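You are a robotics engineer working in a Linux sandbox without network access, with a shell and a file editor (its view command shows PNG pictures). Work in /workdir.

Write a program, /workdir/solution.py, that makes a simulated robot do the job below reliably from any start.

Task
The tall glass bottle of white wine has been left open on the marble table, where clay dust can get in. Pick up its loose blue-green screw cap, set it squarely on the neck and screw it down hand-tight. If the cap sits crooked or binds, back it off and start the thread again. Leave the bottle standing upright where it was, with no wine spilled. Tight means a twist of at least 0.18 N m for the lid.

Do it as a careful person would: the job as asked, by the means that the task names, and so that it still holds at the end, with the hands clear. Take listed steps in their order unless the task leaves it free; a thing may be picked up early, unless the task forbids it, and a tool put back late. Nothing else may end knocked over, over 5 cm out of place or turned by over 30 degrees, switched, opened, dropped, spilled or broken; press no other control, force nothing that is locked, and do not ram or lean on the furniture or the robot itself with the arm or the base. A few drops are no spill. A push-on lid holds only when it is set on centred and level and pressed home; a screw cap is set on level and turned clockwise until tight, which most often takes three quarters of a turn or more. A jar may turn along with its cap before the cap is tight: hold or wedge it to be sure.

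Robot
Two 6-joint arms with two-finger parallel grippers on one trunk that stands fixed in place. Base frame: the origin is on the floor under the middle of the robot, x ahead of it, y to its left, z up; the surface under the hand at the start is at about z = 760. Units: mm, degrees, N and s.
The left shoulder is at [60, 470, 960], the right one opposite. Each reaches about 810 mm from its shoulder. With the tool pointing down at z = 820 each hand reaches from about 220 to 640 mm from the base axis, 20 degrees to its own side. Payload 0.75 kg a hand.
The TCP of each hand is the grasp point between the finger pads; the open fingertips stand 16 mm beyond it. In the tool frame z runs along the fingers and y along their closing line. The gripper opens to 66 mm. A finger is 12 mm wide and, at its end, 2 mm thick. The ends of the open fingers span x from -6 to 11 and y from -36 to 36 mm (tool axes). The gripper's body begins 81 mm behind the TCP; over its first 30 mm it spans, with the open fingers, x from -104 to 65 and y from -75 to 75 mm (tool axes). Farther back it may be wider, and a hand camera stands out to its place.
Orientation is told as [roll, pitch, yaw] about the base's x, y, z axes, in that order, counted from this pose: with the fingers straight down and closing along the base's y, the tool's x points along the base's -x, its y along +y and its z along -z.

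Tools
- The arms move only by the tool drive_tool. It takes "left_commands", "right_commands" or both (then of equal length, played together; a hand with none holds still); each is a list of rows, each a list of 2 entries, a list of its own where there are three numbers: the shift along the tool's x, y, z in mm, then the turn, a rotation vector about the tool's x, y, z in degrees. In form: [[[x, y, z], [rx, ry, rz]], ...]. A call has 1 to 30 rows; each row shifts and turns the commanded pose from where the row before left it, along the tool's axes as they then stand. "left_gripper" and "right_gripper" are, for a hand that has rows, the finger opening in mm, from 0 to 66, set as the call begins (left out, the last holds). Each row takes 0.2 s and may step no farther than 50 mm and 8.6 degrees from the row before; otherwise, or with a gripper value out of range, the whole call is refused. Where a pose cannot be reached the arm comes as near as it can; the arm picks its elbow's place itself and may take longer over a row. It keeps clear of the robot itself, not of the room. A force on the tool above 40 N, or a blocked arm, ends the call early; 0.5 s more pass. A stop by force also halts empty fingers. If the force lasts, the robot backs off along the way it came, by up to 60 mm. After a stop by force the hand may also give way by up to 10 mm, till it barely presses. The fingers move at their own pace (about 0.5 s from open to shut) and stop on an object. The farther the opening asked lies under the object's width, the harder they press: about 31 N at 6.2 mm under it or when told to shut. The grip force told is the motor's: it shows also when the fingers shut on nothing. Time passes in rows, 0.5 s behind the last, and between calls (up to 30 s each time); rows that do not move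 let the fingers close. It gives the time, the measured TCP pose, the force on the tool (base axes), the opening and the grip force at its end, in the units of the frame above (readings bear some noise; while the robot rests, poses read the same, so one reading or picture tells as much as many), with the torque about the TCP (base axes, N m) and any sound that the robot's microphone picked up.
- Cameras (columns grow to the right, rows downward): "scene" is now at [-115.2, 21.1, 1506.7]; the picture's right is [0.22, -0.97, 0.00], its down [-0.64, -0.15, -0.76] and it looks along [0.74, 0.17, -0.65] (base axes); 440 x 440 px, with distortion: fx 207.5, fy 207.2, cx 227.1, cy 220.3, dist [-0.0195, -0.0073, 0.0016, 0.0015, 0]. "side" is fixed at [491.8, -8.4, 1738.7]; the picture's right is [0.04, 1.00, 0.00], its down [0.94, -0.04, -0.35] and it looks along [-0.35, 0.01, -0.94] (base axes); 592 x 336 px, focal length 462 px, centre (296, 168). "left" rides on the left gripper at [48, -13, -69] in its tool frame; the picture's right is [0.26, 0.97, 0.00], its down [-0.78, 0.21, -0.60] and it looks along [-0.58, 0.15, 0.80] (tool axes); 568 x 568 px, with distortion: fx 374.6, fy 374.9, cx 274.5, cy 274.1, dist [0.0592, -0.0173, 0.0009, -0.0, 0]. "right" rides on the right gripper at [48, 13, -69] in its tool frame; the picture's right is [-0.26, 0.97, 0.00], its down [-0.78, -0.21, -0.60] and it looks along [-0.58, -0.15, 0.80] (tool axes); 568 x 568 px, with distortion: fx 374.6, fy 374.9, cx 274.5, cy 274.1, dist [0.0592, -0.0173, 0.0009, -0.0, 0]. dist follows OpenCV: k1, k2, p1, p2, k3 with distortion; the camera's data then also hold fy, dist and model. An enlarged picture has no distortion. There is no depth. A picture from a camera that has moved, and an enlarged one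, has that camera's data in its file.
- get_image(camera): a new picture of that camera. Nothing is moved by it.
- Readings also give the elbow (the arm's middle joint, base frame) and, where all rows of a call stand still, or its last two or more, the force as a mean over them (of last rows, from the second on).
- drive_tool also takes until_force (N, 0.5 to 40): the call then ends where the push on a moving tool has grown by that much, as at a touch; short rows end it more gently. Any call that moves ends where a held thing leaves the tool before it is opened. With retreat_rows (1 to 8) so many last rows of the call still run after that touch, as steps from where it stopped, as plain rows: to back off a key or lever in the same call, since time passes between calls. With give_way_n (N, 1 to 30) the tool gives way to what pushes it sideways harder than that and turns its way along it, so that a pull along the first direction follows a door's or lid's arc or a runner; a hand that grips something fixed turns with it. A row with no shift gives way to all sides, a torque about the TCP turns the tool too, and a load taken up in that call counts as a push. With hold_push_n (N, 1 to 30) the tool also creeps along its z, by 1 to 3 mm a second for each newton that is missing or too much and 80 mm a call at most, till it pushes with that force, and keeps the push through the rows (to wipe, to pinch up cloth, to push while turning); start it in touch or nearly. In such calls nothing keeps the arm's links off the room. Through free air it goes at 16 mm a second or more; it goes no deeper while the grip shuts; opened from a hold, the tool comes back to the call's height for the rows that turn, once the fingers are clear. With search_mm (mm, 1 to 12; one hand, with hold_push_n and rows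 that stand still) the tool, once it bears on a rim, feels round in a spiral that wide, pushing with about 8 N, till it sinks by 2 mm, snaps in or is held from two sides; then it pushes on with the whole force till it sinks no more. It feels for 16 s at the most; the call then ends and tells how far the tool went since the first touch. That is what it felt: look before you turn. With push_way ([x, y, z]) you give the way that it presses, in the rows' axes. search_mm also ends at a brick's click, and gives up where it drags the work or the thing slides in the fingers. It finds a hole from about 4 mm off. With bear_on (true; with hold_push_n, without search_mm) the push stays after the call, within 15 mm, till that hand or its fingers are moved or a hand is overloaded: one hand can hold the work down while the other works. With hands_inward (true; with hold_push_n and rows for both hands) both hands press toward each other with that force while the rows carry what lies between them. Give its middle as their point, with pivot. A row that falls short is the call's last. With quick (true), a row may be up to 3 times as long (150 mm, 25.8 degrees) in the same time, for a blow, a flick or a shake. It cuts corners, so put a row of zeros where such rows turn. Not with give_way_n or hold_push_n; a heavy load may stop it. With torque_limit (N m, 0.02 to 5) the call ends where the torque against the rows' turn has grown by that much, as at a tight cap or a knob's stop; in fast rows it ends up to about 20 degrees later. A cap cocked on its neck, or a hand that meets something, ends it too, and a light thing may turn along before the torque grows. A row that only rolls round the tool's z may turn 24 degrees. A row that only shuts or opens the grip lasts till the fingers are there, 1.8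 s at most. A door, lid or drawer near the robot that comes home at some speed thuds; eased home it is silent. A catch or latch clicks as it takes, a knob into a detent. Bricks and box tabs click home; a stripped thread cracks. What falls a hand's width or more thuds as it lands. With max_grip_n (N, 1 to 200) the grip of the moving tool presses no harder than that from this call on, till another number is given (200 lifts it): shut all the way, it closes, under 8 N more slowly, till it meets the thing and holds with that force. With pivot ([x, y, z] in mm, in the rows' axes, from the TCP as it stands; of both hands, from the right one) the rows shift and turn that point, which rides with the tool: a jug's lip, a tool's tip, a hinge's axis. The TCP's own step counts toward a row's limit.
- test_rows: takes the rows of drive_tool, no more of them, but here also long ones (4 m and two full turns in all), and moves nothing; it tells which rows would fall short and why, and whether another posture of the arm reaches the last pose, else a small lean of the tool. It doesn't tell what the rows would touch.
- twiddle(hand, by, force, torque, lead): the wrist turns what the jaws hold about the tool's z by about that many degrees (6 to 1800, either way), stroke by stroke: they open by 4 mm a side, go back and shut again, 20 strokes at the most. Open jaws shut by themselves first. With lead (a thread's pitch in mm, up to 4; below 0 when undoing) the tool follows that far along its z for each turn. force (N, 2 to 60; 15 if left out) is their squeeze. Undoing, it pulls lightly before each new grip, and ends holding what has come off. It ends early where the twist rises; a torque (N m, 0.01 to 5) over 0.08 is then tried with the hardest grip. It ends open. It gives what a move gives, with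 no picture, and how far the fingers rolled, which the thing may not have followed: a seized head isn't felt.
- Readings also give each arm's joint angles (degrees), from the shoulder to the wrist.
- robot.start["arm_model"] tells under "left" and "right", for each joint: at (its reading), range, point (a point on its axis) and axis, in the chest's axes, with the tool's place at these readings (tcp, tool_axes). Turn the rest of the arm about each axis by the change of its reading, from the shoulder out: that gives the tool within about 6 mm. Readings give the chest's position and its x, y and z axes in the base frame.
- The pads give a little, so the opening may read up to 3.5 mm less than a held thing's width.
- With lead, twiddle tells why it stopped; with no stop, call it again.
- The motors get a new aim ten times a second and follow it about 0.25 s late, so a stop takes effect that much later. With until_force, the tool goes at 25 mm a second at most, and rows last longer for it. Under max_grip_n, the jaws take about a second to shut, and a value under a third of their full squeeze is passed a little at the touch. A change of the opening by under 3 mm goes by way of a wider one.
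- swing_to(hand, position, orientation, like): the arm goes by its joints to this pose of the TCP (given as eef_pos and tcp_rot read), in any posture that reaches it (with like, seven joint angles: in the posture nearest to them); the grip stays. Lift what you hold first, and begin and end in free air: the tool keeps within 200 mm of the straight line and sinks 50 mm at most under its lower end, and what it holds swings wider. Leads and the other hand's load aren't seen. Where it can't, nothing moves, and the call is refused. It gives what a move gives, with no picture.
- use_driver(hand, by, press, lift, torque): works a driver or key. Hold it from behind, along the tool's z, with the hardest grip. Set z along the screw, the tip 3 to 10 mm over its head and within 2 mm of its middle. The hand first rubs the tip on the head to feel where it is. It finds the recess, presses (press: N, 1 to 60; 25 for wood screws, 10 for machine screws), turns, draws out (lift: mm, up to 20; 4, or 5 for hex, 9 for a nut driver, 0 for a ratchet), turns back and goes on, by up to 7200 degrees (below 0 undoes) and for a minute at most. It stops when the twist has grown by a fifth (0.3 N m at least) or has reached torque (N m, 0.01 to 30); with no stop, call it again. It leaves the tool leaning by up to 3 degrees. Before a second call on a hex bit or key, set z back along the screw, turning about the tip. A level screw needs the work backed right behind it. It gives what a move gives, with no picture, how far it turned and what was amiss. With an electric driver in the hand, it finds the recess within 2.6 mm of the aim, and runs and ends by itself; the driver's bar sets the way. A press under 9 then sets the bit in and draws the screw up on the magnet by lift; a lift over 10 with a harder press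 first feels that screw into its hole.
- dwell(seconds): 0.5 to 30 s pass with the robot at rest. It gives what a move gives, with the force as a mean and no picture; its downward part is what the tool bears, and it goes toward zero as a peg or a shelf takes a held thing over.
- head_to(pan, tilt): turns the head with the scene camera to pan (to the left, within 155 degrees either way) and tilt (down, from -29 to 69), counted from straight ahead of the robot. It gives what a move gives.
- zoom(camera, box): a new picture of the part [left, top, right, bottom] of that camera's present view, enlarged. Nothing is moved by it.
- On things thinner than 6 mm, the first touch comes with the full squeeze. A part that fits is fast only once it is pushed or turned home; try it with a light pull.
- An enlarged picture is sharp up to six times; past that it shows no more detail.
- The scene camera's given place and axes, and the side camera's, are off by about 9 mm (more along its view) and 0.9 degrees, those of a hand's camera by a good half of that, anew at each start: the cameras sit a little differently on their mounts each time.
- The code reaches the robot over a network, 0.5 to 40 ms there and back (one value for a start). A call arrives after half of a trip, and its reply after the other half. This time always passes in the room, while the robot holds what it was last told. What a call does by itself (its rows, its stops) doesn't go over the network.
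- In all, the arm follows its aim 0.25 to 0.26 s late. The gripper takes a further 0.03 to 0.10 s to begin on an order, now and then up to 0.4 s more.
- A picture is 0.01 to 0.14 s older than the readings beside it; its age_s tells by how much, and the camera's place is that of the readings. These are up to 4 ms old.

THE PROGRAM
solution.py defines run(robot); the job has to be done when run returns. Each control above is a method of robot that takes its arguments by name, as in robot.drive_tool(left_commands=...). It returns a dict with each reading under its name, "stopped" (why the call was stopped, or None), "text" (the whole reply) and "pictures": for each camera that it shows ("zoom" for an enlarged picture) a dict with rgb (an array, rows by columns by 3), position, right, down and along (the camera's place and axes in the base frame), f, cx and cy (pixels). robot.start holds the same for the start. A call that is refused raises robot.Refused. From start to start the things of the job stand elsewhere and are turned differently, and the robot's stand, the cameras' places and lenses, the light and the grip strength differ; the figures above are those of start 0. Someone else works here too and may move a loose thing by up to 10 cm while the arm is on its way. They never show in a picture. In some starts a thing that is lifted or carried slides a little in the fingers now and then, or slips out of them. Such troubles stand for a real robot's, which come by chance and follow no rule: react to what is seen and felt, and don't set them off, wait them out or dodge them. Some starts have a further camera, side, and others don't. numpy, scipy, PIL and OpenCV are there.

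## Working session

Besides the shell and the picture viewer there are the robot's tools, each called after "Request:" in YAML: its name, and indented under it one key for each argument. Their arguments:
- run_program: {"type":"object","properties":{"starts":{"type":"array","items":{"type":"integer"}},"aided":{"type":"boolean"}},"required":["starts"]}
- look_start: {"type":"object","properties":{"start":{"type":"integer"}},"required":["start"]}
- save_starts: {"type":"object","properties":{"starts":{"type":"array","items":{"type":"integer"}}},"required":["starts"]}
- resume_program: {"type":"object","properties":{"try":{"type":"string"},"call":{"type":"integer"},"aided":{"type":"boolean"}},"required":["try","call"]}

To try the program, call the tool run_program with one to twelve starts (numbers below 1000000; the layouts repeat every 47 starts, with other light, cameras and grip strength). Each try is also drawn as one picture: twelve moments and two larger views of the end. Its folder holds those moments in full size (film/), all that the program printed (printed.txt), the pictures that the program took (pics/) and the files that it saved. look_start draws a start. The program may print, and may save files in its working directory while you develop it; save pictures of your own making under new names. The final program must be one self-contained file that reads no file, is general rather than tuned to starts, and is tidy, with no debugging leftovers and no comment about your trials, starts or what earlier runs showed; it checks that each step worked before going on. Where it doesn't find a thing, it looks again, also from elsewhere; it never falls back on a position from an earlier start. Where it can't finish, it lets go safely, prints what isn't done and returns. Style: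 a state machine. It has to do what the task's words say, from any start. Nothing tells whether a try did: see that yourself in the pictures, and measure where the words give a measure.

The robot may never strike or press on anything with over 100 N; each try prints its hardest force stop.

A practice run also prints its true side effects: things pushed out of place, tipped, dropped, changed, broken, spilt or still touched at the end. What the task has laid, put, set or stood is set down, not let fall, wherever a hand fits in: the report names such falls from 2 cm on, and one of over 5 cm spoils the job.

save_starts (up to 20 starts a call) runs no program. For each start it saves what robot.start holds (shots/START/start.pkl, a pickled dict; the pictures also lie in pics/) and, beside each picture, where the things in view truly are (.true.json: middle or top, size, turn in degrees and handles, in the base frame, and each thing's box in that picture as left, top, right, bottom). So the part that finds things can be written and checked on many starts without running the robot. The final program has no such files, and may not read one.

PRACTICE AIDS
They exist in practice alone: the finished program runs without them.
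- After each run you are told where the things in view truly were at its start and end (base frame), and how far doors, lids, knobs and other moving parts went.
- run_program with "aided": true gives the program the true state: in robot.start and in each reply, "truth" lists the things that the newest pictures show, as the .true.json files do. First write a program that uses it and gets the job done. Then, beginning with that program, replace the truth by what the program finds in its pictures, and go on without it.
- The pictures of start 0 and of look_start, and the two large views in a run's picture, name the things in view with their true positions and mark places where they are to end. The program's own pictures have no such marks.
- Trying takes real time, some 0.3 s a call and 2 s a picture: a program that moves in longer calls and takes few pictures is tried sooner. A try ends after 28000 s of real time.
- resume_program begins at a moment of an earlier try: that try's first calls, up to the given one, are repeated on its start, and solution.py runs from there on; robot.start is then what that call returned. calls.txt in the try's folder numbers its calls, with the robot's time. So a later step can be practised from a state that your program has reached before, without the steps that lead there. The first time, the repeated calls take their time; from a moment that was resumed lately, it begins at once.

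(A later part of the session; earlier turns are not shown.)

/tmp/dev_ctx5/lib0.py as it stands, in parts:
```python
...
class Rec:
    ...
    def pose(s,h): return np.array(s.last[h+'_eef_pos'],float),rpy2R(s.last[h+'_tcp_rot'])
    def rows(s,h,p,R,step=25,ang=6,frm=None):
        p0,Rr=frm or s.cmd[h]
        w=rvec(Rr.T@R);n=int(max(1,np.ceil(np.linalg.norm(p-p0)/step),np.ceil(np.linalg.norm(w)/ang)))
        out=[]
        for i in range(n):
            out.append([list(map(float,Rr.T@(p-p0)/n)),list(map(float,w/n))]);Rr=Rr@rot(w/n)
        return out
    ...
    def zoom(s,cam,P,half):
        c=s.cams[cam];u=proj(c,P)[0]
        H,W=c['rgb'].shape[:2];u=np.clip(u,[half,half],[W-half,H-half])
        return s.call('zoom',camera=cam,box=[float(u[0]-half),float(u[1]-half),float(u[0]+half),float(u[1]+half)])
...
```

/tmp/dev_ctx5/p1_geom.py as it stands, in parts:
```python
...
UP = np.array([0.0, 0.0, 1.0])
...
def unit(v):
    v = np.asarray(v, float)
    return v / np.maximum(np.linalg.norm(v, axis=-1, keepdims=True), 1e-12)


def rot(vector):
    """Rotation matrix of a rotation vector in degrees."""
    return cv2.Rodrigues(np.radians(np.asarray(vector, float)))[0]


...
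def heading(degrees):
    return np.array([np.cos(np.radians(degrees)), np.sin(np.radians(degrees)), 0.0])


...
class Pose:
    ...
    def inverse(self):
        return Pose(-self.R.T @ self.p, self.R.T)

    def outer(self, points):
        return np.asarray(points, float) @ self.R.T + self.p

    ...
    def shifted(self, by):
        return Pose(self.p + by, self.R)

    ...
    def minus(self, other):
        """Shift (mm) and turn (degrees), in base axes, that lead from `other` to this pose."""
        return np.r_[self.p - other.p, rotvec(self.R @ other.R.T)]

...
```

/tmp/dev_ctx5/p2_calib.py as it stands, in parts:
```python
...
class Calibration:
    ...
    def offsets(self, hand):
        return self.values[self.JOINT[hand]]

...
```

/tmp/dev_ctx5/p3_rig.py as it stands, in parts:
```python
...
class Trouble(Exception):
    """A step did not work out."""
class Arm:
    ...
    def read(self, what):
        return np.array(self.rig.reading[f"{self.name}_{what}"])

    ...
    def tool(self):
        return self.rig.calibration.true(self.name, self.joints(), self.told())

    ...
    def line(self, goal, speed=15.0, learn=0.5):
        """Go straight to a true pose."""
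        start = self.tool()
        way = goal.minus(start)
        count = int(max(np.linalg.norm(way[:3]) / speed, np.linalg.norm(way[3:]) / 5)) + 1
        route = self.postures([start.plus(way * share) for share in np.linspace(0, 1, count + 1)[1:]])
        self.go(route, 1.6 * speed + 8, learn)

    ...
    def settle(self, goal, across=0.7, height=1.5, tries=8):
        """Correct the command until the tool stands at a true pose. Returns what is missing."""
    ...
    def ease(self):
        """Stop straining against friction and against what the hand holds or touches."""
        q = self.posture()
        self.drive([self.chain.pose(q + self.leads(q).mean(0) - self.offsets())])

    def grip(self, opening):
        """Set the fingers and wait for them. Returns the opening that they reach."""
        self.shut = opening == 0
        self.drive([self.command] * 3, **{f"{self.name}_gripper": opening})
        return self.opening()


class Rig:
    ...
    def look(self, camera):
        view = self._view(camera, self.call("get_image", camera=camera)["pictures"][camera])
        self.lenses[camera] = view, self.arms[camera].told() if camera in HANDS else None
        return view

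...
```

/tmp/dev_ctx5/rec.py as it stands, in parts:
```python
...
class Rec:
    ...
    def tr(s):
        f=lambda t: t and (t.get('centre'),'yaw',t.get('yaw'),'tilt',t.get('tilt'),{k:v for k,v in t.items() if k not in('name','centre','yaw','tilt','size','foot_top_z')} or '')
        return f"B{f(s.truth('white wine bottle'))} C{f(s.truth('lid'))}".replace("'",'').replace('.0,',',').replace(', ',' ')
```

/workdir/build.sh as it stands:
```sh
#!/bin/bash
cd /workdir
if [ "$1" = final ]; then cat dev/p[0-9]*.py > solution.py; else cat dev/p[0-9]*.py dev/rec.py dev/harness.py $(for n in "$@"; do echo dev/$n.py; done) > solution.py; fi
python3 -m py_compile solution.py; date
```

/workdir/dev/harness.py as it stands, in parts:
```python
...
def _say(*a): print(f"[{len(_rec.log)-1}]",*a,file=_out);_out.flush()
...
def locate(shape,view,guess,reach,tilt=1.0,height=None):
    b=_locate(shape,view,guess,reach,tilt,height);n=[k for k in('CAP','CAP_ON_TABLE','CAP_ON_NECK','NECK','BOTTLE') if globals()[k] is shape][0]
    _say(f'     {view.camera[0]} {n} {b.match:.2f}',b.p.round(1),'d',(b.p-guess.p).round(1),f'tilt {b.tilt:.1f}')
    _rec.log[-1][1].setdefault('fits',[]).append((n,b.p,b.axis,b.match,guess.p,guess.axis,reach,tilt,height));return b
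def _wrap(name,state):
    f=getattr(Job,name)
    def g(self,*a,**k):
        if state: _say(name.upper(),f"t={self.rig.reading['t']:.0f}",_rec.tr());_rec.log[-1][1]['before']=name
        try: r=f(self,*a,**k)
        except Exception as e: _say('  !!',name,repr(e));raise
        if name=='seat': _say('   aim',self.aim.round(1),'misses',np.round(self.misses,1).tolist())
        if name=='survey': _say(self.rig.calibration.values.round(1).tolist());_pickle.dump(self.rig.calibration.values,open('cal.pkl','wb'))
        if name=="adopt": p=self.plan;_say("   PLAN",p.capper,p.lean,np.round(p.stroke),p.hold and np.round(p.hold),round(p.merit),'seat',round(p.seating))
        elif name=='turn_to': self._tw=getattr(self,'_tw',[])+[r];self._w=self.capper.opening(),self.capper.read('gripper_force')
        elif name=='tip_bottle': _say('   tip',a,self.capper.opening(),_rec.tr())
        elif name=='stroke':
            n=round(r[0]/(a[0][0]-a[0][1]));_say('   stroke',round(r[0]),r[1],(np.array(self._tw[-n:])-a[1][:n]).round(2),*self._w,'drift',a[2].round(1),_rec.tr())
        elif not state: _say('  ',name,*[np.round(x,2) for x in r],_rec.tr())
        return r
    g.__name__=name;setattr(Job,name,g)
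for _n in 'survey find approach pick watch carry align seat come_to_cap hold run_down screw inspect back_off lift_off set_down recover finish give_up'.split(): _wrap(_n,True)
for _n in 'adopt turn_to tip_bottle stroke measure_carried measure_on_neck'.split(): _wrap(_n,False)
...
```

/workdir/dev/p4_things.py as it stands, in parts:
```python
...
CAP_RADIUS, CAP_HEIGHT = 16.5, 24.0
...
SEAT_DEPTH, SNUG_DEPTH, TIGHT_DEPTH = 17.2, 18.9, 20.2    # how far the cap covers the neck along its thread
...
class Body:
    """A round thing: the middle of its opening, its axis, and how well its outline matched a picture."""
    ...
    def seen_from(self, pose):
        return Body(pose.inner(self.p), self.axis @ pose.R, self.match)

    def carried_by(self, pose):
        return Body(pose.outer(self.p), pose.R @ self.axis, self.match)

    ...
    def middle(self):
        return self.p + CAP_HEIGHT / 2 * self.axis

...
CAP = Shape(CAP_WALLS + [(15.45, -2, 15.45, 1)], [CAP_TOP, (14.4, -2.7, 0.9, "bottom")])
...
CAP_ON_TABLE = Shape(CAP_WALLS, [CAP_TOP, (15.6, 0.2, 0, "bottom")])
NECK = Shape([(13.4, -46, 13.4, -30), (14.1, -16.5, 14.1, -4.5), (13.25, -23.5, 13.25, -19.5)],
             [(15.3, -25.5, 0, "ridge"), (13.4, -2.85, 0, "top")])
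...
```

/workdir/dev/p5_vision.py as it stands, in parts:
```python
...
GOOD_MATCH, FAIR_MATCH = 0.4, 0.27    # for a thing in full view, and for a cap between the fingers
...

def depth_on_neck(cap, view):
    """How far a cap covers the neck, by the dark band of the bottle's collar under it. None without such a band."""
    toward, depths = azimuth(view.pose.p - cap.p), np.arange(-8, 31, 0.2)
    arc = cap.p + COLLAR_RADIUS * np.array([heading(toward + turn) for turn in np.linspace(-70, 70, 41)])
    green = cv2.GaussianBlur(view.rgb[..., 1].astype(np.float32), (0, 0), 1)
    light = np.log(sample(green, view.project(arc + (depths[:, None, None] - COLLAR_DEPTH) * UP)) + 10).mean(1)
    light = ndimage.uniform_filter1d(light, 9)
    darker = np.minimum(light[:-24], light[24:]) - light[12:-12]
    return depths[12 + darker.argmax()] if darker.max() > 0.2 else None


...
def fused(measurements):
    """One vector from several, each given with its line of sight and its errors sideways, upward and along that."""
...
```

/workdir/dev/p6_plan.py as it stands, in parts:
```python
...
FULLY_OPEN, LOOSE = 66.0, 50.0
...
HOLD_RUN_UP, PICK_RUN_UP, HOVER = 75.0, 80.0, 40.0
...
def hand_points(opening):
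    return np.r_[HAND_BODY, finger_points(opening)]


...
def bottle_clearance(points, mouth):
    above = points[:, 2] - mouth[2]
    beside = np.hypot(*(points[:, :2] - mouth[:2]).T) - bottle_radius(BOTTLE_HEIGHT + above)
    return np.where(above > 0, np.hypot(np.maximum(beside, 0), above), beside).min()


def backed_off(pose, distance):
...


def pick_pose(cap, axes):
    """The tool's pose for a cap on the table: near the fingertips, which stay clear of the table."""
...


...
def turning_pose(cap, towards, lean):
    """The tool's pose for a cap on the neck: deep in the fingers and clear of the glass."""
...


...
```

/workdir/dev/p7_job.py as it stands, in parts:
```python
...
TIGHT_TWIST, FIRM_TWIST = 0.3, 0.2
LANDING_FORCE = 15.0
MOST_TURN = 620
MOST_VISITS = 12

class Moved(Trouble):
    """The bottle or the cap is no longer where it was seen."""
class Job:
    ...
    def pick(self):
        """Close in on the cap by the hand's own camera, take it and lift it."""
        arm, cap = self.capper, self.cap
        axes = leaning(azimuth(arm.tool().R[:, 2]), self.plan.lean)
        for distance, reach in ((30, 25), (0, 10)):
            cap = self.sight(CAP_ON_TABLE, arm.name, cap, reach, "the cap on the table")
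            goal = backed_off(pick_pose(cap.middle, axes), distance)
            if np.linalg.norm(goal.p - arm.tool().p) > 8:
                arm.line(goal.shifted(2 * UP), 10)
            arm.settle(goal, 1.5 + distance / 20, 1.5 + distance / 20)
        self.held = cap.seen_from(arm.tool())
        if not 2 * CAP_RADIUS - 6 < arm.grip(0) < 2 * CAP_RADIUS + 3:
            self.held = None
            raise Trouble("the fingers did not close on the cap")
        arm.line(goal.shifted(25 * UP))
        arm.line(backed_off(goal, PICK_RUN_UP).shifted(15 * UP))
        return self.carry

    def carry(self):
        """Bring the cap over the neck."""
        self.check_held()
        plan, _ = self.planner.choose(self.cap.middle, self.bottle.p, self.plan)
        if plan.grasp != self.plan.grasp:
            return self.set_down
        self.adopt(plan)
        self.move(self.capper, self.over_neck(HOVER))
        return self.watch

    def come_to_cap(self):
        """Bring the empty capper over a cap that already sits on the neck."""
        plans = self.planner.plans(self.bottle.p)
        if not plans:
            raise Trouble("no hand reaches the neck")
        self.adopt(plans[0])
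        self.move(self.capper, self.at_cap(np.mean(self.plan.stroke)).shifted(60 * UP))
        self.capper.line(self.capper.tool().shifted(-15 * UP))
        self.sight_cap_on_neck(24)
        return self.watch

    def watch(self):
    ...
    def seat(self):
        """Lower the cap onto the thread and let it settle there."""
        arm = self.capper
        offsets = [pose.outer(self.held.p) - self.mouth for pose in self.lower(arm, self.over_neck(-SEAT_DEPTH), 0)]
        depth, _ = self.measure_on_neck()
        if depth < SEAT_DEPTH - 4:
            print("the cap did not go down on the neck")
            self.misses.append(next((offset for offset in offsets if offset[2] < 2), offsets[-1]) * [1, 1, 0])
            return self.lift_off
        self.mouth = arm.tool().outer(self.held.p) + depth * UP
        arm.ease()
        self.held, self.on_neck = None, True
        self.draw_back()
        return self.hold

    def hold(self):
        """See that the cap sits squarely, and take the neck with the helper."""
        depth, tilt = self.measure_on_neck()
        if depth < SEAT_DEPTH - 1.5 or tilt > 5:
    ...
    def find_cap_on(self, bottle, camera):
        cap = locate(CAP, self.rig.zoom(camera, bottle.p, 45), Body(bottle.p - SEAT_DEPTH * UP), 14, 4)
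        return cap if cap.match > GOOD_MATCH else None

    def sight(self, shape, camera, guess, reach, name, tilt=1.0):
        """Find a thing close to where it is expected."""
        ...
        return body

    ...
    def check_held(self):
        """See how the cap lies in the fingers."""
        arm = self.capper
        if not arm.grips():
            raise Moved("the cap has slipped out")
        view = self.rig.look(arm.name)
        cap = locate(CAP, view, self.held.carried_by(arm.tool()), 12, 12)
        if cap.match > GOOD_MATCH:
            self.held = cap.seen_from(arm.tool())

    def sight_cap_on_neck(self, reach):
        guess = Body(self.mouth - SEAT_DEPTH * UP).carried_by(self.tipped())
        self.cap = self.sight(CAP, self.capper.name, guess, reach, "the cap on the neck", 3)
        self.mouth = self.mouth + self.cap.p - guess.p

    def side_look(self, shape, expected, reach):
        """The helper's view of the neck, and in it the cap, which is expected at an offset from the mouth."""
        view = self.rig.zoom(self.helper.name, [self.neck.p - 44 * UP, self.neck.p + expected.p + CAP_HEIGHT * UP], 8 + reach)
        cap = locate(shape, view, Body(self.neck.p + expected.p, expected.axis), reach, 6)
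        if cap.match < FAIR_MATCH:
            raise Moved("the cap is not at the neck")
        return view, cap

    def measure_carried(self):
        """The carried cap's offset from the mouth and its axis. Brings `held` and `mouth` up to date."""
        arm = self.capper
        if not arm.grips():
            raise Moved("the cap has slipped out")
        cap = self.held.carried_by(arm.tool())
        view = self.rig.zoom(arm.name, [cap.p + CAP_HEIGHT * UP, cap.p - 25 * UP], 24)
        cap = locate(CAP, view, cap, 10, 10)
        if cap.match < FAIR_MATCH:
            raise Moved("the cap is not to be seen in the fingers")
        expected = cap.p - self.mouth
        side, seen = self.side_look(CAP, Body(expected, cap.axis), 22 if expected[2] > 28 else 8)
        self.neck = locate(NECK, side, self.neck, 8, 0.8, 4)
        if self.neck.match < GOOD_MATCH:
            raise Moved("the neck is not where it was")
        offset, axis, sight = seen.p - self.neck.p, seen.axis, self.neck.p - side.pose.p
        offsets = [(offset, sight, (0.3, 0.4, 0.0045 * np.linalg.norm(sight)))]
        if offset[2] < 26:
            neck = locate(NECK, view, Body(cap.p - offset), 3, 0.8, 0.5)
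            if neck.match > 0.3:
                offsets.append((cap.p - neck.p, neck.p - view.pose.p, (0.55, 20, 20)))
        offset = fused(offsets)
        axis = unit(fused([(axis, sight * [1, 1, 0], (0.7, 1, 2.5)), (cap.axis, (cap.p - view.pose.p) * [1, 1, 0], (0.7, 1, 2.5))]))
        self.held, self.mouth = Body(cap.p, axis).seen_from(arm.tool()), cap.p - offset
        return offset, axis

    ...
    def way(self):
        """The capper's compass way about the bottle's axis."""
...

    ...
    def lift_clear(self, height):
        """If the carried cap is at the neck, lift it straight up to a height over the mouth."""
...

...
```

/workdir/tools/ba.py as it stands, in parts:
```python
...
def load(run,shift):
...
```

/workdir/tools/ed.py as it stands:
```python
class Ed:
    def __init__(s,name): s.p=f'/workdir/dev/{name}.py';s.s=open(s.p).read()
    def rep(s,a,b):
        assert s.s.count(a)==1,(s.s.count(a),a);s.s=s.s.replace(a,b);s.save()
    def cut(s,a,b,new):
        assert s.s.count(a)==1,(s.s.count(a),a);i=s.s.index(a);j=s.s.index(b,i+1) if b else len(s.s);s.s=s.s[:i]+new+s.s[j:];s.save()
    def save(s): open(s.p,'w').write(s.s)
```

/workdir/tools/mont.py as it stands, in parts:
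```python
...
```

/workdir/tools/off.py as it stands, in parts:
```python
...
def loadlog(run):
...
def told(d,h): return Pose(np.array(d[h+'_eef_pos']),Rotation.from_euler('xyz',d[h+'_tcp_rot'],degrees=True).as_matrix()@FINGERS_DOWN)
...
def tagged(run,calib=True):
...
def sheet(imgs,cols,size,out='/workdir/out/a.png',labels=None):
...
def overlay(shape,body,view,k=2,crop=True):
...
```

```bash
cd /workdir && cat > /tmp/j.py <<'EOF'
exec(open('/workdir/tools/off.py').read())
L=loadlog('029_start138')
last={}
for k,(n,a,d) in enumerate(L[:42]):
    last.update(d)
    if k>26: print(k,n,last['right_joint angles'],last['right_eef_pos'],last['right_tcp_rot'],d.get('stopped'),'out of reach' in d.get('text',''),last['t'])
# all cap on table sightings: error vs truth against wrist joints
import os
for d in sorted(sum((glob.glob(f'/workdir/runs/{r}_start*') for r in ('026','028','029')),[])):
    if not os.path.exists(d+'/log.pkl'): continue
    L=pickle.load(open(d+'/log.pkl','rb'));last={};tr={};rows=[]
    for k,(n,a,r) in enumerate(L):
        last.update(r)
        for t in r.get('truth') or []: tr[t['name']]=t
        for f in a.get('fits',[]):
            if f[0]=='CAP_ON_TABLE' and a['camera']!='scene' and 'lid' in tr: rows.append((a['camera'],(f[1]-tr['lid']['centre']+12*UP).round(0),np.array(last[a['camera']+'_joint angles'])[4:].round(0)))
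    cal=pickle.load(open(d+'/cal.pkl','rb'));o=0 if rows[0][0]=='left' else 12
    print(d[-12:],rows[0][0][0],cal[o+3:o+6].round(1),*[f'| {e} q{q}' for _,e,q in rows[:2]])
EOF
python3 /tmp/j.py
```

```text
27 zoom [20.6, -20.1, 0.0, 105.4, 7.5, 55.4, 9.9] [406.6, -317.1, 1133.7] [17.1, -36.7, 2.9] None False 16.3
28 zoom [20.6, -20.1, 0.0, 105.4, 7.5, 55.4, 9.9] [406.6, -317.1, 1133.7] [17.1, -36.7, 2.9] None False 16.3
29 drive_tool [31.2, -8.7, 0.0, 114.9, 5.3, 31.1, 6.3] [429.2, -235.6, 1035.5] [12.5, -41.4, 16.6] None False 21.9
30 zoom [31.2, -8.7, 0.0, 114.9, 5.3, 31.1, 6.3] [429.2, -235.6, 1035.5] [12.5, -41.4, 16.6] None False 21.9
31 drive_tool [42.3, 3.5, 0.0, 123.6, 4.7, 6.5, 0.8] [400.4, -157.5, 937.6] [6.3, -46.2, 34.4] None False 23.5
32 zoom [42.3, 3.5, 0.0, 123.6, 4.7, 6.5, 0.8] [400.4, -157.5, 937.6] [6.3, -46.2, 34.4] None False 23.5
33 drive_tool [53.5, 15.2, 0.0, 132.5, -2.0, -17.5, 1.7] [325.4, -107.6, 851.8] [0.3, -49.9, 53.9] None False 25.2
34 zoom [53.5, 15.2, 0.0, 132.5, -2.0, -17.5, 1.7] [325.4, -107.6, 851.8] [0.3, -49.9, 53.9] None False 25.2
35 zoom [53.5, 15.2, 0.0, 132.5, -2.0, -17.5, 1.7] [325.4, -107.6, 851.8] [0.3, -49.9, 53.9] None False 25.2
36 drive_tool [57.6, 24.1, 0.0, 125.0, 10.1, -19.9, -6.2] [330.1, -67.0, 825.3] [0.6, -50.6, 52.3] None False 27.7
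37 drive_tool [57.6, 24.5, 0.0, 124.9, 10.2, -19.3, -7.3] [329.1, -67.8, 821.6] [-0.6, -49.8, 53.9] None False 28.4
38 zoom [57.6, 24.5, 0.0, 124.9, 10.2, -19.3, -7.3] [329.1, -67.8, 821.6] [-0.6, -49.8, 53.9] None False 28.4
39 drive_tool [58.4, 9.9, 0.0, 134.9, 18.9, -14.9, -15.0] [301.2, -109.1, 870.2] [-0.9, -49.5, 53.3] None False 30.2
40 drive_tool [22.0, -19.9, 0.0, 105.6, 5.0, 49.8, 11.0] [419.5, -310.3, 1142.8] [17.2, -42.0, 2.7] None False 33.6
41 zoom [22.0, -19.9, 0.0, 105.6, 5.0, 49.8, 11.0] [419.5, -310.3, 1142.8] [17.2, -42.0, 2.7] None False 33.6
026_start117 l [ 2.1  0.1 -1.2] | [5. 1. 3.] q[-72.  21.  91.] | [5. 1. 3.] q[-69.  21.  87.]
026_start118 l [ 1.7 -0.8 -3.9] | [ 0. -3.  3.] q[-73.  22.  95.] | [-0. -2.  2.] q[-70.  21.  91.]
026_start119 r [-0.3 -1.5  0.3] | [7. 0. 3.] q[ -1. -26.   1.] | [8. 0. 2.] q[ -1. -25.   1.]
026_start121 l [-2.9  1.   0.6] | [-1.  1.  5.] q[100. -22. -76.] | [-1.  1.  5.] q[100. -21. -78.]
026_start122 l [ 0.6 -2.   1.1] | [-4. -3.  6.] q[-64.  35.  91.] | [-6. -2.  7.] q[-64.  32.  89.]
026_start123 r [-0.5 -1.8  1.7] | [ 6. -1.  2.] q[ -1. -14.  -0.] | [2. 2. 2.] q[ -4. -16.   2.]
026_start124 l [-4.7  0.6  0.5] | [-3.  5.  7.] q[-60.  41. 105.] | [-3.  5.  8.] q[-61.  38. 104.]
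026_start125 r [-1.6  2.3 -1.6] | [-4. -5.  2.] q[  1. -15.   2.] | [-4. -5.  2.] q[  4. -17.   1.]
026_start126 r [-0.4 -1.3  4.6] | [ 3. -2.  1.] q[ -2. -10.  -3.] | [ 2. -2.  1.] q[ -2. -12.  -3.]
026_start127 r [ 6.7 -1.2 -0.1] | [ 2.  5. -3.] q[-4. -7. -3.] | [ 3.  4. -3.] q[  5.  -7. -11.]
026_start128 l [-1.   0.7  1. ] | [-1.  3.  2.] q[-57.  50. 106.] | [-2.  3.  3.] q[-58.  48. 104.]
026_start146 l [-0.8  1.6  0.8] | [-1.  6. -2.] q[130. -64. -42.] | [-2.  6. -1.] q[123. -58. -39.]
028_start129 r [ 1.6 -2.  -1.2] | [ 7. -0.  3.] q[ -4. -14.   3.] | [ 7. -0.  3.] q[ -5. -13.   4.]
028_start130 r [0.6 0.4 0. ] | [-3.  2.  1.] q[ -3. -12.   2.] | [-3.  2.  1.] q[ -4. -14.   3.]
028_start131 l [-1.5 -1.9  6.7] | [-0. -5.  4.] q[-69.  23.  84.] | [-1. -4.  3.] q[-64.  22.  78.]
028_start146 l [-0.8  1.7  0.8] | [-2.  5. -1.] q[130. -64. -42.] | [-3.  5. -0.] q[124. -58. -39.]
028_start193 l [-0.8  1.5  0.7] | [-3.  6. -0.] q[130. -64. -42.] | [-2.  5.  0.] q[123. -58. -38.]
/028_start99 l [-0.8  1.5  0.8] | [-4.  7.  1.] q[130. -64. -42.] | [-4.  6.  1.] q[124. -58. -39.]
029_start131 l [-1.6 -2.   6.8] | [-1. -4.  3.] q[-68.  23.  83.] | [-1. -4.  4.] q[-65.  22.  79.]
029_start132 l [-1.4 -3.7 -0.2] | [ 3. -6.  6.] q[-43.  18.  53.] | [ 3. -6.  6.] q[-37.  19.  47.]
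029_start133 r [-1.  -1.7 -0.4] | [ 7. -4.  2.] q[ -2. -14.   3.] | [1. 1. 3.] q[ -6. -16.   5.]
029_start134 r [0.8 0.2 0.7] | [ 1. -2.  1.] q[  0. -12.  -3.] | [ 1. -2.  1.] q[  5. -14.  -6.]
029_start135 r [ 2.   0.4 -2.6] | [-7.  6.  1.] q[ -3. -16.   3.] | [-3.  3.  1.] q[ -1. -18.   3.]
029_start136 r [4.6 1.6 2.6] | [-9.  4. -2.] q[-46. -21.  25.] | [-1.  2.  1.] q[-36. -22.  16.]
029_start137 r [ 4.2 -0.6 -2.3] | [1. 2. 2.] q[ -4. -11.   2.] | [1. 1. 2.] q[ -4. -12.   2.]
029_start138 r [ 1.2  5.5 -1.2] | [-22.   6.   4.] q[ -2. -18.   2.] | [-8. -3.  4.] q[ 10. -19.  -7.]
029_start139 l [-0.8 -1.7  1. ] | [ 0. -5.  4.] q[-66.  24.  86.] | [ 0. -5.  4.] q[-65.  23.  84.]
029_start140 r [ 3.  -3.1 -1.5] | [5. 3. 0.] q[-4. -4.  2.] | [-2.  7.  0.] q[-11.  -5.   9.]
029_start141 r [-0.3 -2.1 -0.6] | [ 6. -0.  6.] q[-1. -9.  2.] | [4. 2. 7.] q[  0. -10.   2.]
/029_start99 l [-0.9  1.6  0.8] | [-4.  7.  1.] q[130. -64. -42.] | [-4.  6.  2.] q[124. -58. -39.]
```

```bash
cd /workdir && cat > /tmp/j.py <<'EOF'
exec(open('/workdir/tools/off.py').read())
for run in ('029_start138','029_start133','029_start135','029_start140','029_start134'):
    L,V,c=tagged(run)
    ref=None
    for v in V:
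        if v.camera=='right':
            m=told(v.last,'right').inverse()*v.told
            if ref is None: ref=m
            if 26<v.k<45:
                d=L[v.k][2];print(run,v.k,m.minus(ref).round(1),{k:x for k,x in d['pictures']['zoom'].items() if k in('age_s',)},[k for k in d if k not in('pictures',)][:8]) if 'zoom' in d['pictures'] else 0
EOF
python3 /tmp/j.py; sed -n 28,42p runs/029_start138/calls.txt | cut -c1-200
```

```text
029_start138 35 [ 1.2  0.6  0.2 -0.1 -0.  -0.1] {'age_s': 0.037} ['stopped', 'text', '2.51 times; it has an f, cx and cy of its own', 'truth']
029_start138 38 [ 1.2 -0.1  0.4 -0.1 -0.1 -0.1] {'age_s': 0.026} ['stopped', 'text', '2.88 times; it has an f, cx and cy of its own', 'truth']
029_start133 35 [ 0.3  0.8 -0.6 -0.  -0.  -0.1] {'age_s': 0.034} ['stopped', 'text', '2.59 times; it has an f, cx and cy of its own', 'truth']
029_start133 38 [ 0.1  0.4 -0.9 -0.1  0.   0. ] {'age_s': 0.018} ['stopped', 'text', '2.89 times; it has an f, cx and cy of its own', 'truth']
029_start135 35 [ 1.5  0.5 -0.  -0.1 -0.  -0.1] {'age_s': 0.021} ['stopped', 'text', '2.45 times; it has an f, cx and cy of its own', 'truth']
029_start135 37 [ 0.5  0.2  0.  -0.   0.   0. ] {'age_s': 0.028} ['stopped', 'text', '2.81 times; it has an f, cx and cy of its own', 'truth']
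029_start140 37 [ 0.6  0.1  0.3 -0.1 -0.  -0.2] {'age_s': 0.033} ['stopped', 'text', '2.55 times; it has an f, cx and cy of its own', 'truth']
029_start140 40 [ 0.3  0.  -0.2  0.   0.  -0.1] {'age_s': 0.029} ['stopped', 'text', '2.87 times; it has an f, cx and cy of its own', 'truth']
029_start134 35 [ 0.6 -0.6  0.3 -0.1 -0.  -0.2] {'age_s': 0.047} ['stopped', 'text', '2.44 times; it has an f, cx and cy of its own', 'truth']
029_start134 37 [ 0.3 -0.6  0.1 -0.1  0.   0. ] {'age_s': 0.034} ['stopped', 'text', '2.66 times; it has an f, cx and cy of its own', 'truth']
28 19.6 s zoom
29 21.9 s drive_tool
30 21.9 s zoom
31 23.5 s drive_tool
32 23.6 s zoom
33 25.2 s drive_tool
34 25.2 s zoom
35 25.3 s zoom
36 27.7 s drive_tool
37 28.4 s drive_tool
38 28.5 s zoom
39 30.2 s drive_tool
40 33.6 s drive_tool
41 33.7 s zoom
42 34.1 s zoom
```

```bash
cd /workdir && cat > /tmp/j.py <<'EOF'
exec(open('/workdir/tools/off.py').read())
L,V,c=tagged('029_start140');ims=[];labs=[]
for v in V:
    if v.k in (240,247,253,264,279,316,325):
        f=L[v.k][1]['fits'][0];shape=globals()[f[0]];guess=Body(f[4],f[5]);reach=f[6];t=time.time()
        axes=[rot(22*heading(w))@guess.axis for w in range(0,360,60)]
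        B=[locate(CAP,v,Body(guess.middle-12*a,a),reach,10,f[8]) for a in axes];b=max(B,key=lambda b:b.match)
        print(v.k,v.camera,f[0],'%.2f'%f[3],'->',np.round([x.match for x in B],2),b.middle.round(1),b.axis.round(2),round(b.tilt),'%.1fs'%(time.time()-t))
        ims.append(overlay(CAP,b,v));labs.append(f'{v.k} {b.match:.2f}')
sheet(ims,4,330,labels=labs)
EOF
python3 /tmp/j.py
```

```text
240 left CAP_ON_NECK 0.25 -> [0.28 0.32 0.3  0.45 0.2  0.18] [ 350.5   69.7 1069.7] [-0.1   0.56  0.82] 35 1.0s
247 scene CAP 0.44 -> [0.3  0.32 0.46 0.48 0.48 0.34] [ 346.1   75.7 1060.1] [-0.07  0.27  0.96] 16 0.7s
253 left CAP 0.28 -> [0.18 0.24 0.74 0.73 0.45 0.24] [ 345.7   74.2 1061. ] [-0.    0.46  0.89] 27 4.0s
264 left CAP 0.24 -> [0.17 0.24 0.72 0.72 0.44 0.23] [ 345.7   74.3 1060.8] [-0.02  0.47  0.88] 28 4.4s
279 right CAP 0.27 -> [0.19 0.21 0.22 0.61 0.5  0.35] [ 343.3   74.2 1061.4] [-0.05  0.48  0.88] 29 4.0s
316 left CAP 0.44 -> [0.18 0.5  0.74 0.73 0.56 0.31] [ 345.3   74.5 1060.8] [-0.02  0.45  0.89] 27 4.2s
325 right CAP_ON_NECK 0.23 -> [0.19 0.22 0.28 0.47 0.34 0.21] [ 343.4   74.5 1062.6] [-0.14  0.46  0.88] 29 3.2s
```

View /workdir/out/a.png

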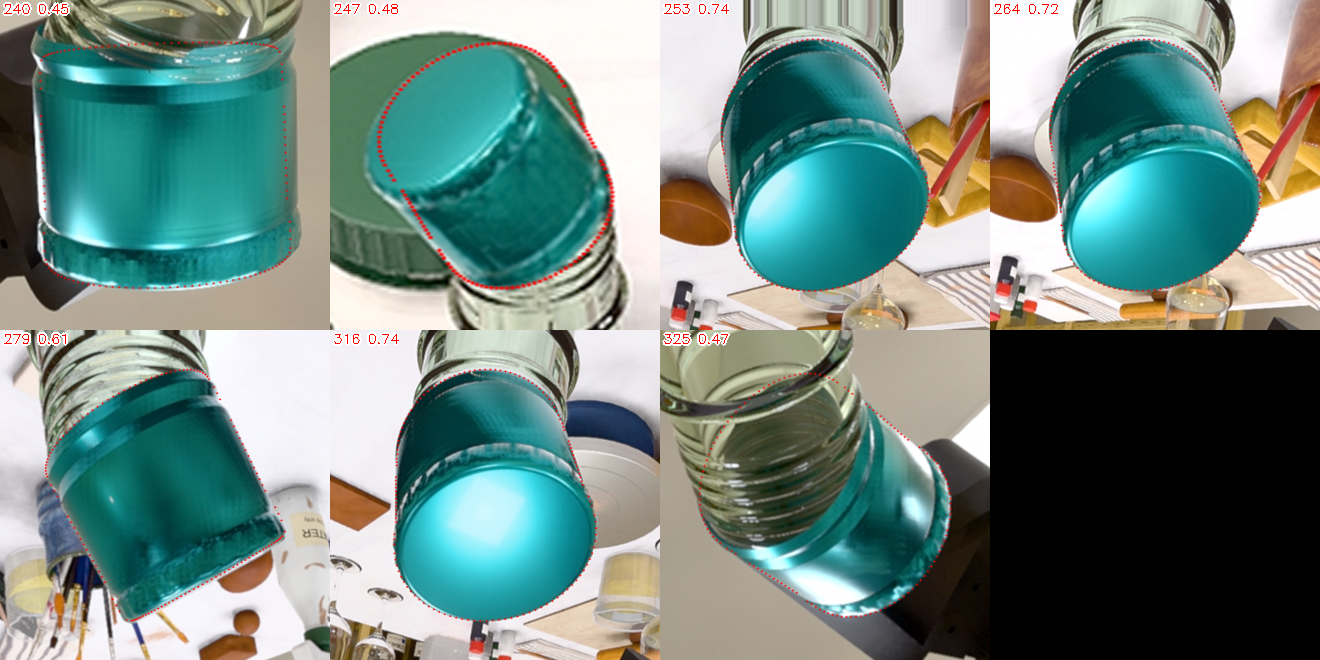

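```bash
cd /workdir && cp -r dev /tmp/dev_ctx6 && cat > /tmp/e.py <<'EOF'
exec(open('/workdir/tools/ed.py').read())
v=Ed('p5_vision')
v.rep('''def depth_on_neck(cap, view):''','''def locate_cap(view, guess, reach, height=None):
    """The best fit of a cap that may have tilted by some tens of degrees, in any direction."""
    axes = [guess.axis] + [rot(22 * heading(way)) @ guess.axis for way in range(0, 360, 60)]
    fits = [locate(CAP, view, Body(guess.middle - CAP_HEIGHT / 2 * axis, axis), reach, 10, height) for axis in axes]
    return max(fits, key=lambda cap: cap.match + 0.03 * (cap is fits[0]))


def offset_from_neck(cap, view, offset, sight):
    """Refine a cap's offset from the mouth, as one camera has it along its line of `sight`, by a second camera's view.
    One camera alone may take the glass's inner edge for the outer one, and misjudge how far away it is."""
    necks = {shift: locate(NECK, view, Body(cap.p - offset + shift * unit(sight) + 2 * UP), 3, 0.8, 1.5)
             for shift in range(-15, 16, 5)}
    shift = max(necks, key=lambda shift: necks[shift].match - 0.006 * abs(shift))
    if necks[shift].match < 0.33:
        return offset
    return fused([(offset, sight, (0.3, 0.4, 0.013 * np.linalg.norm(sight) + abs(shift))),
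                  (cap.p - necks[shift].p, necks[shift].p - view.pose.p, (0.55, 20, 20))])


def depth_on_neck(cap, view):''')
v.rep("np.arange(-8, 31, 0.2)","np.arange(-8, 26, 0.2)")
j=Ed('p7_job')
j.cut('''        for distance, reach in ((30, 25), (0, 10)):''','''        self.held = cap.seen_from(arm.tool())
        if not 2 * CAP_RADIUS - 6''','''        for look in range(5):
            guess, cap = cap, self.sight(CAP_ON_TABLE, arm.name, cap, 25, "the cap on the table")
            distance = 0 if look and np.linalg.norm(cap.p - guess.p) < 6 else 30
            goal = backed_off(pick_pose(cap.middle, axes), distance)
            if bottle_clearance(goal.outer(hand_points(FULLY_OPEN)), self.bottle.p) < 3:
                raise Moved("the cap is too close to the bottle for this grasp")
            if np.linalg.norm(goal.p - arm.tool().p) > 8:
                arm.line(goal.shifted(2 * UP), 10)
            arm.settle(goal, 1.5 + distance / 20, 1.5 + distance / 20)
            if not distance:
                break
        self.close_on_cap(cap)
        arm.line(goal.shifted(25 * UP))
        arm.line(backed_off(goal, PICK_RUN_UP).shifted(15 * UP))
        return self.carry

XXX''')
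j.cut('XXX','    def carry(self):','')
j.rep('''        self.sight_cap_on_neck(24)
        return self.watch
''','''        guess = Body(self.mouth - SEAT_DEPTH * UP)
        self.cap = locate_cap(self.rig.zoom(self.capper.name, guess.middle, 55), guess, 24)
        if self.cap.match < GOOD_MATCH:
            raise Moved("the cap on the neck is not where it was")
        self.mouth = self.cap.p + SEAT_DEPTH * UP
        return self.pluck if self.cap.tilt > LOOSE_TILT else self.watch

    def pluck(self):
        """Take a cap that hangs loosely askew on the mouth, and lift it off."""
        arm = self.capper
        goal = turning_pose(self.cap.middle, self.way(), self.plan.lean)
        arm.line(goal, 10)
        arm.settle(goal, 1.5, 2)
        arm.ease()
        self.close_on_cap(self.cap)
        self.on_neck = False
        self.lift_clear(HOVER)
        return self.carry
''')
j.rep('''LANDING_FORCE = 15.0
''','''LANDING_FORCE = 15.0
LOOSE_TILT = 15
''')
j.rep('''        if depth < SEAT_DEPTH - 4:
''','''        if depth < SEAT_DEPTH - 4 or offsets[-1][2] > -SEAT_DEPTH / 2:
''')
j.rep('''        cap = locate(CAP, self.rig.zoom(camera, bottle.p, 45), Body(bottle.p - SEAT_DEPTH * UP), 14, 4)
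''','''        cap = locate_cap(self.rig.zoom(camera, bottle.p, 45), Body(bottle.p - SEAT_DEPTH * UP), 14)
''')
j.rep('''        view = self.rig.look(arm.name)
        cap = locate(CAP, view, self.held.carried_by(arm.tool()), 12, 12)
''','''        cap = locate_cap(self.rig.look(arm.name), self.held.carried_by(arm.tool()), 12)
''')
j.rep('''[cap.p + CAP_HEIGHT * UP, cap.p - 25 * UP], 24)''','''[cap.p + CAP_HEIGHT * UP, self.mouth - 15 * UP], 24)''')
j.cut('''        offset, axis, sight = seen.p - self.neck.p''','''        self.held, self.mouth = Body(cap.p, axis)''','''        sight = self.neck.p - side.pose.p
        offset = offset_from_neck(cap, view, seen.p - self.neck.p, sight)
        axis = unit(fused([(each.axis, (each.p - eye.pose.p) * [1, 1, 0], (0.7, 1, 2.5)) for each, eye in ((seen, side), (cap, view))]))
        self.neck = Body(seen.p - offset)
''')
j.rep('''        arm.ease()
        if not 2 * CAP_RADIUS - 6 < arm.grip(0) < 2 * CAP_RADIUS + 3:
            raise Trouble("the fingers did not close on the cap")

    def turn_to''','''        arm.ease()
        self.shut_on_cap()

    def shut_on_cap(self):
        if not 2 * CAP_RADIUS - 6 < self.capper.grip(0) < 2 * CAP_RADIUS + 5:
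            raise Trouble("the fingers did not close on the cap")

    def turn_to''')
j.rep('''        self.close_on_cap(cap)
''','''        self.shut_on_cap()
        self.held = cap.seen_from(arm.tool())
''')
j.rep('''        self.close_on_cap(self.cap)
        self.on_neck = False
''','''        self.shut_on_cap()
        self.held, self.on_neck = self.cap.seen_from(arm.tool()), False
''')
h=Ed('harness')
h.rep("come_to_cap hold","come_to_cap pluck hold")
h.rep("    _say(f'     {view.camera[0]}","    if not(n=='NECK' and height==1.5 or n=='CAP' and tilt==10 and reach!=10): _say(f'     {view.camera[0]}")
h.rep("def _wrap(","""_locate_cap=locate_cap
def locate_cap(view,guess,reach,height=None):
    b=_locate_cap(view,guess,reach,height);_say(f'     {view.camera[0]} anycap {b.match:.2f}',b.p.round(1),'d',(b.p-guess.p).round(1),f'tilt {b.tilt:.1f}');return b
_offset=offset_from_neck
def offset_from_neck(cap,view,offset,sight):
    o=_offset(cap,view,offset,sight);_say('     second view changes',(o-offset).round(1));return o
def _wrap(""")
EOF
python3 /tmp/e.py && sed -n '/    def pick(self):/,/    def watch/p' dev/p7_job.py && sed -n '/    def measure_carried/,/    def measure_on_neck/p' dev/p7_job.py && ./build.sh
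```

```text
    def pick(self):
        """Close in on the cap by the hand's own camera, take it and lift it."""
        arm, cap = self.capper, self.cap
        axes = leaning(azimuth(arm.tool().R[:, 2]), self.plan.lean)
        for look in range(5):
            guess, cap = cap, self.sight(CAP_ON_TABLE, arm.name, cap, 25, "the cap on the table")
            distance = 0 if look and np.linalg.norm(cap.p - guess.p) < 6 else 30
            goal = backed_off(pick_pose(cap.middle, axes), distance)
            if bottle_clearance(goal.outer(hand_points(FULLY_OPEN)), self.bottle.p) < 3:
                raise Moved("the cap is too close to the bottle for this grasp")
            if np.linalg.norm(goal.p - arm.tool().p) > 8:
                arm.line(goal.shifted(2 * UP), 10)
            arm.settle(goal, 1.5 + distance / 20, 1.5 + distance / 20)
            if not distance:
                break
        self.shut_on_cap()
        self.held = cap.seen_from(arm.tool())
        arm.line(goal.shifted(25 * UP))
        arm.line(backed_off(goal, PICK_RUN_UP).shifted(15 * UP))
        return self.carry

    def carry(self):
        """Bring the cap over the neck."""
        self.check_held()
        plan, _ = self.planner.choose(self.cap.middle, self.bottle.p, self.plan)
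        if plan.grasp != self.plan.grasp:
            return self.set_down
        self.adopt(plan)
        self.move(self.capper, self.over_neck(HOVER))
        return self.watch

    def come_to_cap(self):
        """Bring the empty capper over a cap that already sits on the neck."""
        plans = self.planner.plans(self.bottle.p)
        if not plans:
            raise Trouble("no hand reaches the neck")
        self.adopt(plans[0])
        self.move(self.capper, self.at_cap(np.mean(self.plan.stroke)).shifted(60 * UP))
        self.capper.line(self.capper.tool().shifted(-15 * UP))
        guess = Body(self.mouth - SEAT_DEPTH * UP)
        self.cap = locate_cap(self.rig.zoom(self.capper.name, guess.middle, 55), guess, 24)
        if self.cap.match < GOOD_MATCH:
            raise Moved("the cap on the neck is not where it was")
        self.mouth = self.cap.p + SEAT_DEPTH * UP
        return self.pluck if self.cap.tilt > LOOSE_TILT else self.watch

    def pluck(self):
        """Take a cap that hangs loosely askew on the mouth, and lift it off."""
        arm = self.capper
        goal = turning_pose(self.cap.middle, self.way(), self.plan.lean)
        arm.line(goal, 10)
        arm.settle(goal, 1.5, 2)
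        arm.ease()
        self.shut_on_cap()
        self.held, self.on_neck = self.cap.seen_from(arm.tool()), False
        self.lift_clear(HOVER)
        return self.carry

    def watch(self):
    def measure_carried(self):
        """The carried cap's offset from the mouth and its axis. Brings `held` and `mouth` up to date."""
        arm = self.capper
        if not arm.grips():
            raise Moved("the cap has slipped out")
        cap = self.held.carried_by(arm.tool())
        view = self.rig.zoom(arm.name, [cap.p + CAP_HEIGHT * UP, self.mouth - 15 * UP], 24)
        cap = locate(CAP, view, cap, 10, 10)
        if cap.match < FAIR_MATCH:
            raise Moved("the cap is not to be seen in the fingers")
        expected = cap.p - self.mouth
        side, seen = self.side_look(CAP, Body(expected, cap.axis), 22 if expected[2] > 28 else 8)
        self.neck = locate(NECK, side, self.neck, 8, 0.8, 4)
        if self.neck.match < GOOD_MATCH:
            raise Moved("the neck is not where it was")
        sight = self.neck.p - side.pose.p
        offset = offset_from_neck(cap, view, seen.p - self.neck.p, sight)
        axis = unit(fused([(each.axis, (each.p - eye.pose.p) * [1, 1, 0], (0.7, 1, 2.5)) for each, eye in ((seen, side), (cap, view))]))
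        self.neck = Body(seen.p - offset)
        self.held, self.mouth = Body(cap.p, axis).seen_from(arm.tool()), cap.p - offset
        return offset, axis

    def measure_on_neck(self):
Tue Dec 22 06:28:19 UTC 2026
```

```bash
cd /workdir && cat > /tmp/e.py <<'EOF'
exec(open('/workdir/tools/ed.py').read())
j=Ed('p7_job')
j.rep('''        self.held, self.on_neck = self.cap.seen_from(arm.tool()), False
        self.lift_clear(HOVER)
''','''        self.held, self.mouth, self.on_neck = self.cap.seen_from(arm.tool()), self.cap.p, False
        self.lift_clear(HOVER)
''')
EOF
python3 /tmp/e.py; cat > dev/resume.py <<'EOF'

_run0=run
def run(robot):
    print('start keys',list(robot.start))
    if 'arm_model' not in robot.start:
        old=_pickle.load(open('/workdir/shots/0/start.pkl','rb'))
        for k in old:
            if k not in robot.start and k not in('pictures','truth'): robot.start[k]=old[k]
    _run0(robot)
EOF
./build.sh resume; sed -n 240,247p runs/029_start140/calls.txt; ls shots/0
```

```text
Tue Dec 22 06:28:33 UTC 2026
240 166.6 s zoom
241 168.3 s drive_tool
242 170.0 s drive_tool
243 173.2 s drive_tool
244 176.7 s drive_tool
245 176.7 s zoom
246 177.1 s zoom
247 177.2 s zoom
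pics
start.pkl
```

```bash
cd /workdir && cat > tools/mkresume.py <<'EOF'
import pickle,sys
s=pickle.load(open(f'/workdir/runs/{sys.argv[1]}/log.pkl','rb'))[0][2]
keep={k:v for k,v in s.items() if k not in('pictures','truth','text')}
open('/workdir/dev/resume.py','w').write(f'''
_run0=run
def run(robot):
    print('start keys',list(robot.start))
    for k,v in {keep!r}.items(): robot.start.setdefault(k,v)
    _run0(robot)
''')
EOF
python3 tools/mkresume.py 029_start140 && ./build.sh resume
```

```text
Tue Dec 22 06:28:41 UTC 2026
```

Request:
resume_program:
  try: "029_start140"
  call: 244
  aided: true

```text
start 140: the program ran to its end; ended at 555 s after 553 calls; force stops 0; side effects: none; picture: runs/030_start140/film.png
truly, at the start (base frame, mm): white wine bottle middle [344.0, 63.0, 908.0], turned 155.0 degrees; lid middle [370.0, -20.0, 772.0], turned -180.0 degrees; glaze jar lid middle [580.0, 120.0, 844.0], turned -90.0 degrees; stirring stick middle [579.0, -30.0, 853.0], turned -177.0 degrees
truly, at the end (base frame, mm): white wine bottle middle [344.0, 63.0, 908.0], turned 155.0 degrees; small spray bottle trigger middle [543.0, 599.0, 940.0], turned to -0.0 degrees (shut 0.0, open 20.0); glaze jar lid middle [580.0, 120.0, 844.0], turned -90.0 degrees; round paintbrush middle [666.0, 382.0, 847.0], turned -148.0 degrees; banding wheel top middle [610.0, -240.0, 817.0], turned to 0.0 degrees (shut 0.0, open 360.0); filbert paintbrush middle [681.0, 396.0, 858.0], turned -141.0 degrees; lid middle [347.0, 144.0, 777.0], turned 150.0 degrees; bisque tile middle [550.0, 270.0, 764.0], turned -176.0 degrees; small round sponge middle [560.0, 410.0, 774.0]; small spray bottle middle [548.0, 569.0, 872.0], turned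 -80.0 degrees; liner paintbrush middle [699.0, 389.0, 850.0], turned -132.0 degrees; mop paintbrush middle [700.0, 329.0, 829.0], turned -162.0 degrees; flat paintbrush middle [705.0, 375.0, 845.0], turned -169.0 degrees; flat paintbrush middle [691.0, 389.0, 830.0], turned -144.0 degrees; detail paintbrush middle [714.0, 341.0, 849.0], turned -125.0 degrees; glaze jar middle [580.0, 120.0, 804.0], turned -90.0 degrees
truly, parts that move: small spray bottle trigger turns from 0 (shut) to 20 (open) degrees: -0 at the start, -0 to -0 on the way, -0 at the end; banding wheel top turns from 0 (shut) to 360 (open) degrees: 0 at the start, 0 to 0 on the way, 0 at the end
start keys ['stopped', 'text', 't', 'left_eef_pos', 'left_tcp_rot', 'left_contact_force', 'left_torque', 'left_gripper_width', 'left_gripper_force', 'left_joint angles', 'left_elbow', 'right_eef_pos', 'right_tcp_rot', 'right_contact_force', 'right_torque', 'right_gripper_width', 'right_gripper_force', 'right_joint angles', 'right_elbow', "left joints allow a turn about the tool's z of", 'chest position', 'chest axes', 'head pan, tilt', 'truth', 'pictures', 'arm_model']
find: the cap is not to be seen
find: the cap is not to be seen
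find: the cap is not to be seen
find: the cap is not to be seen
find: the cap is not to be seen
find: the cap is not to be seen
find: the cap is not to be seen
find: the cap is not to be seen
find: the cap is not to be seen
find: the cap is not to be seen
find: the cap is not to be seen
find: the cap is not to be seen
not done: the cap is not on the bottle
```

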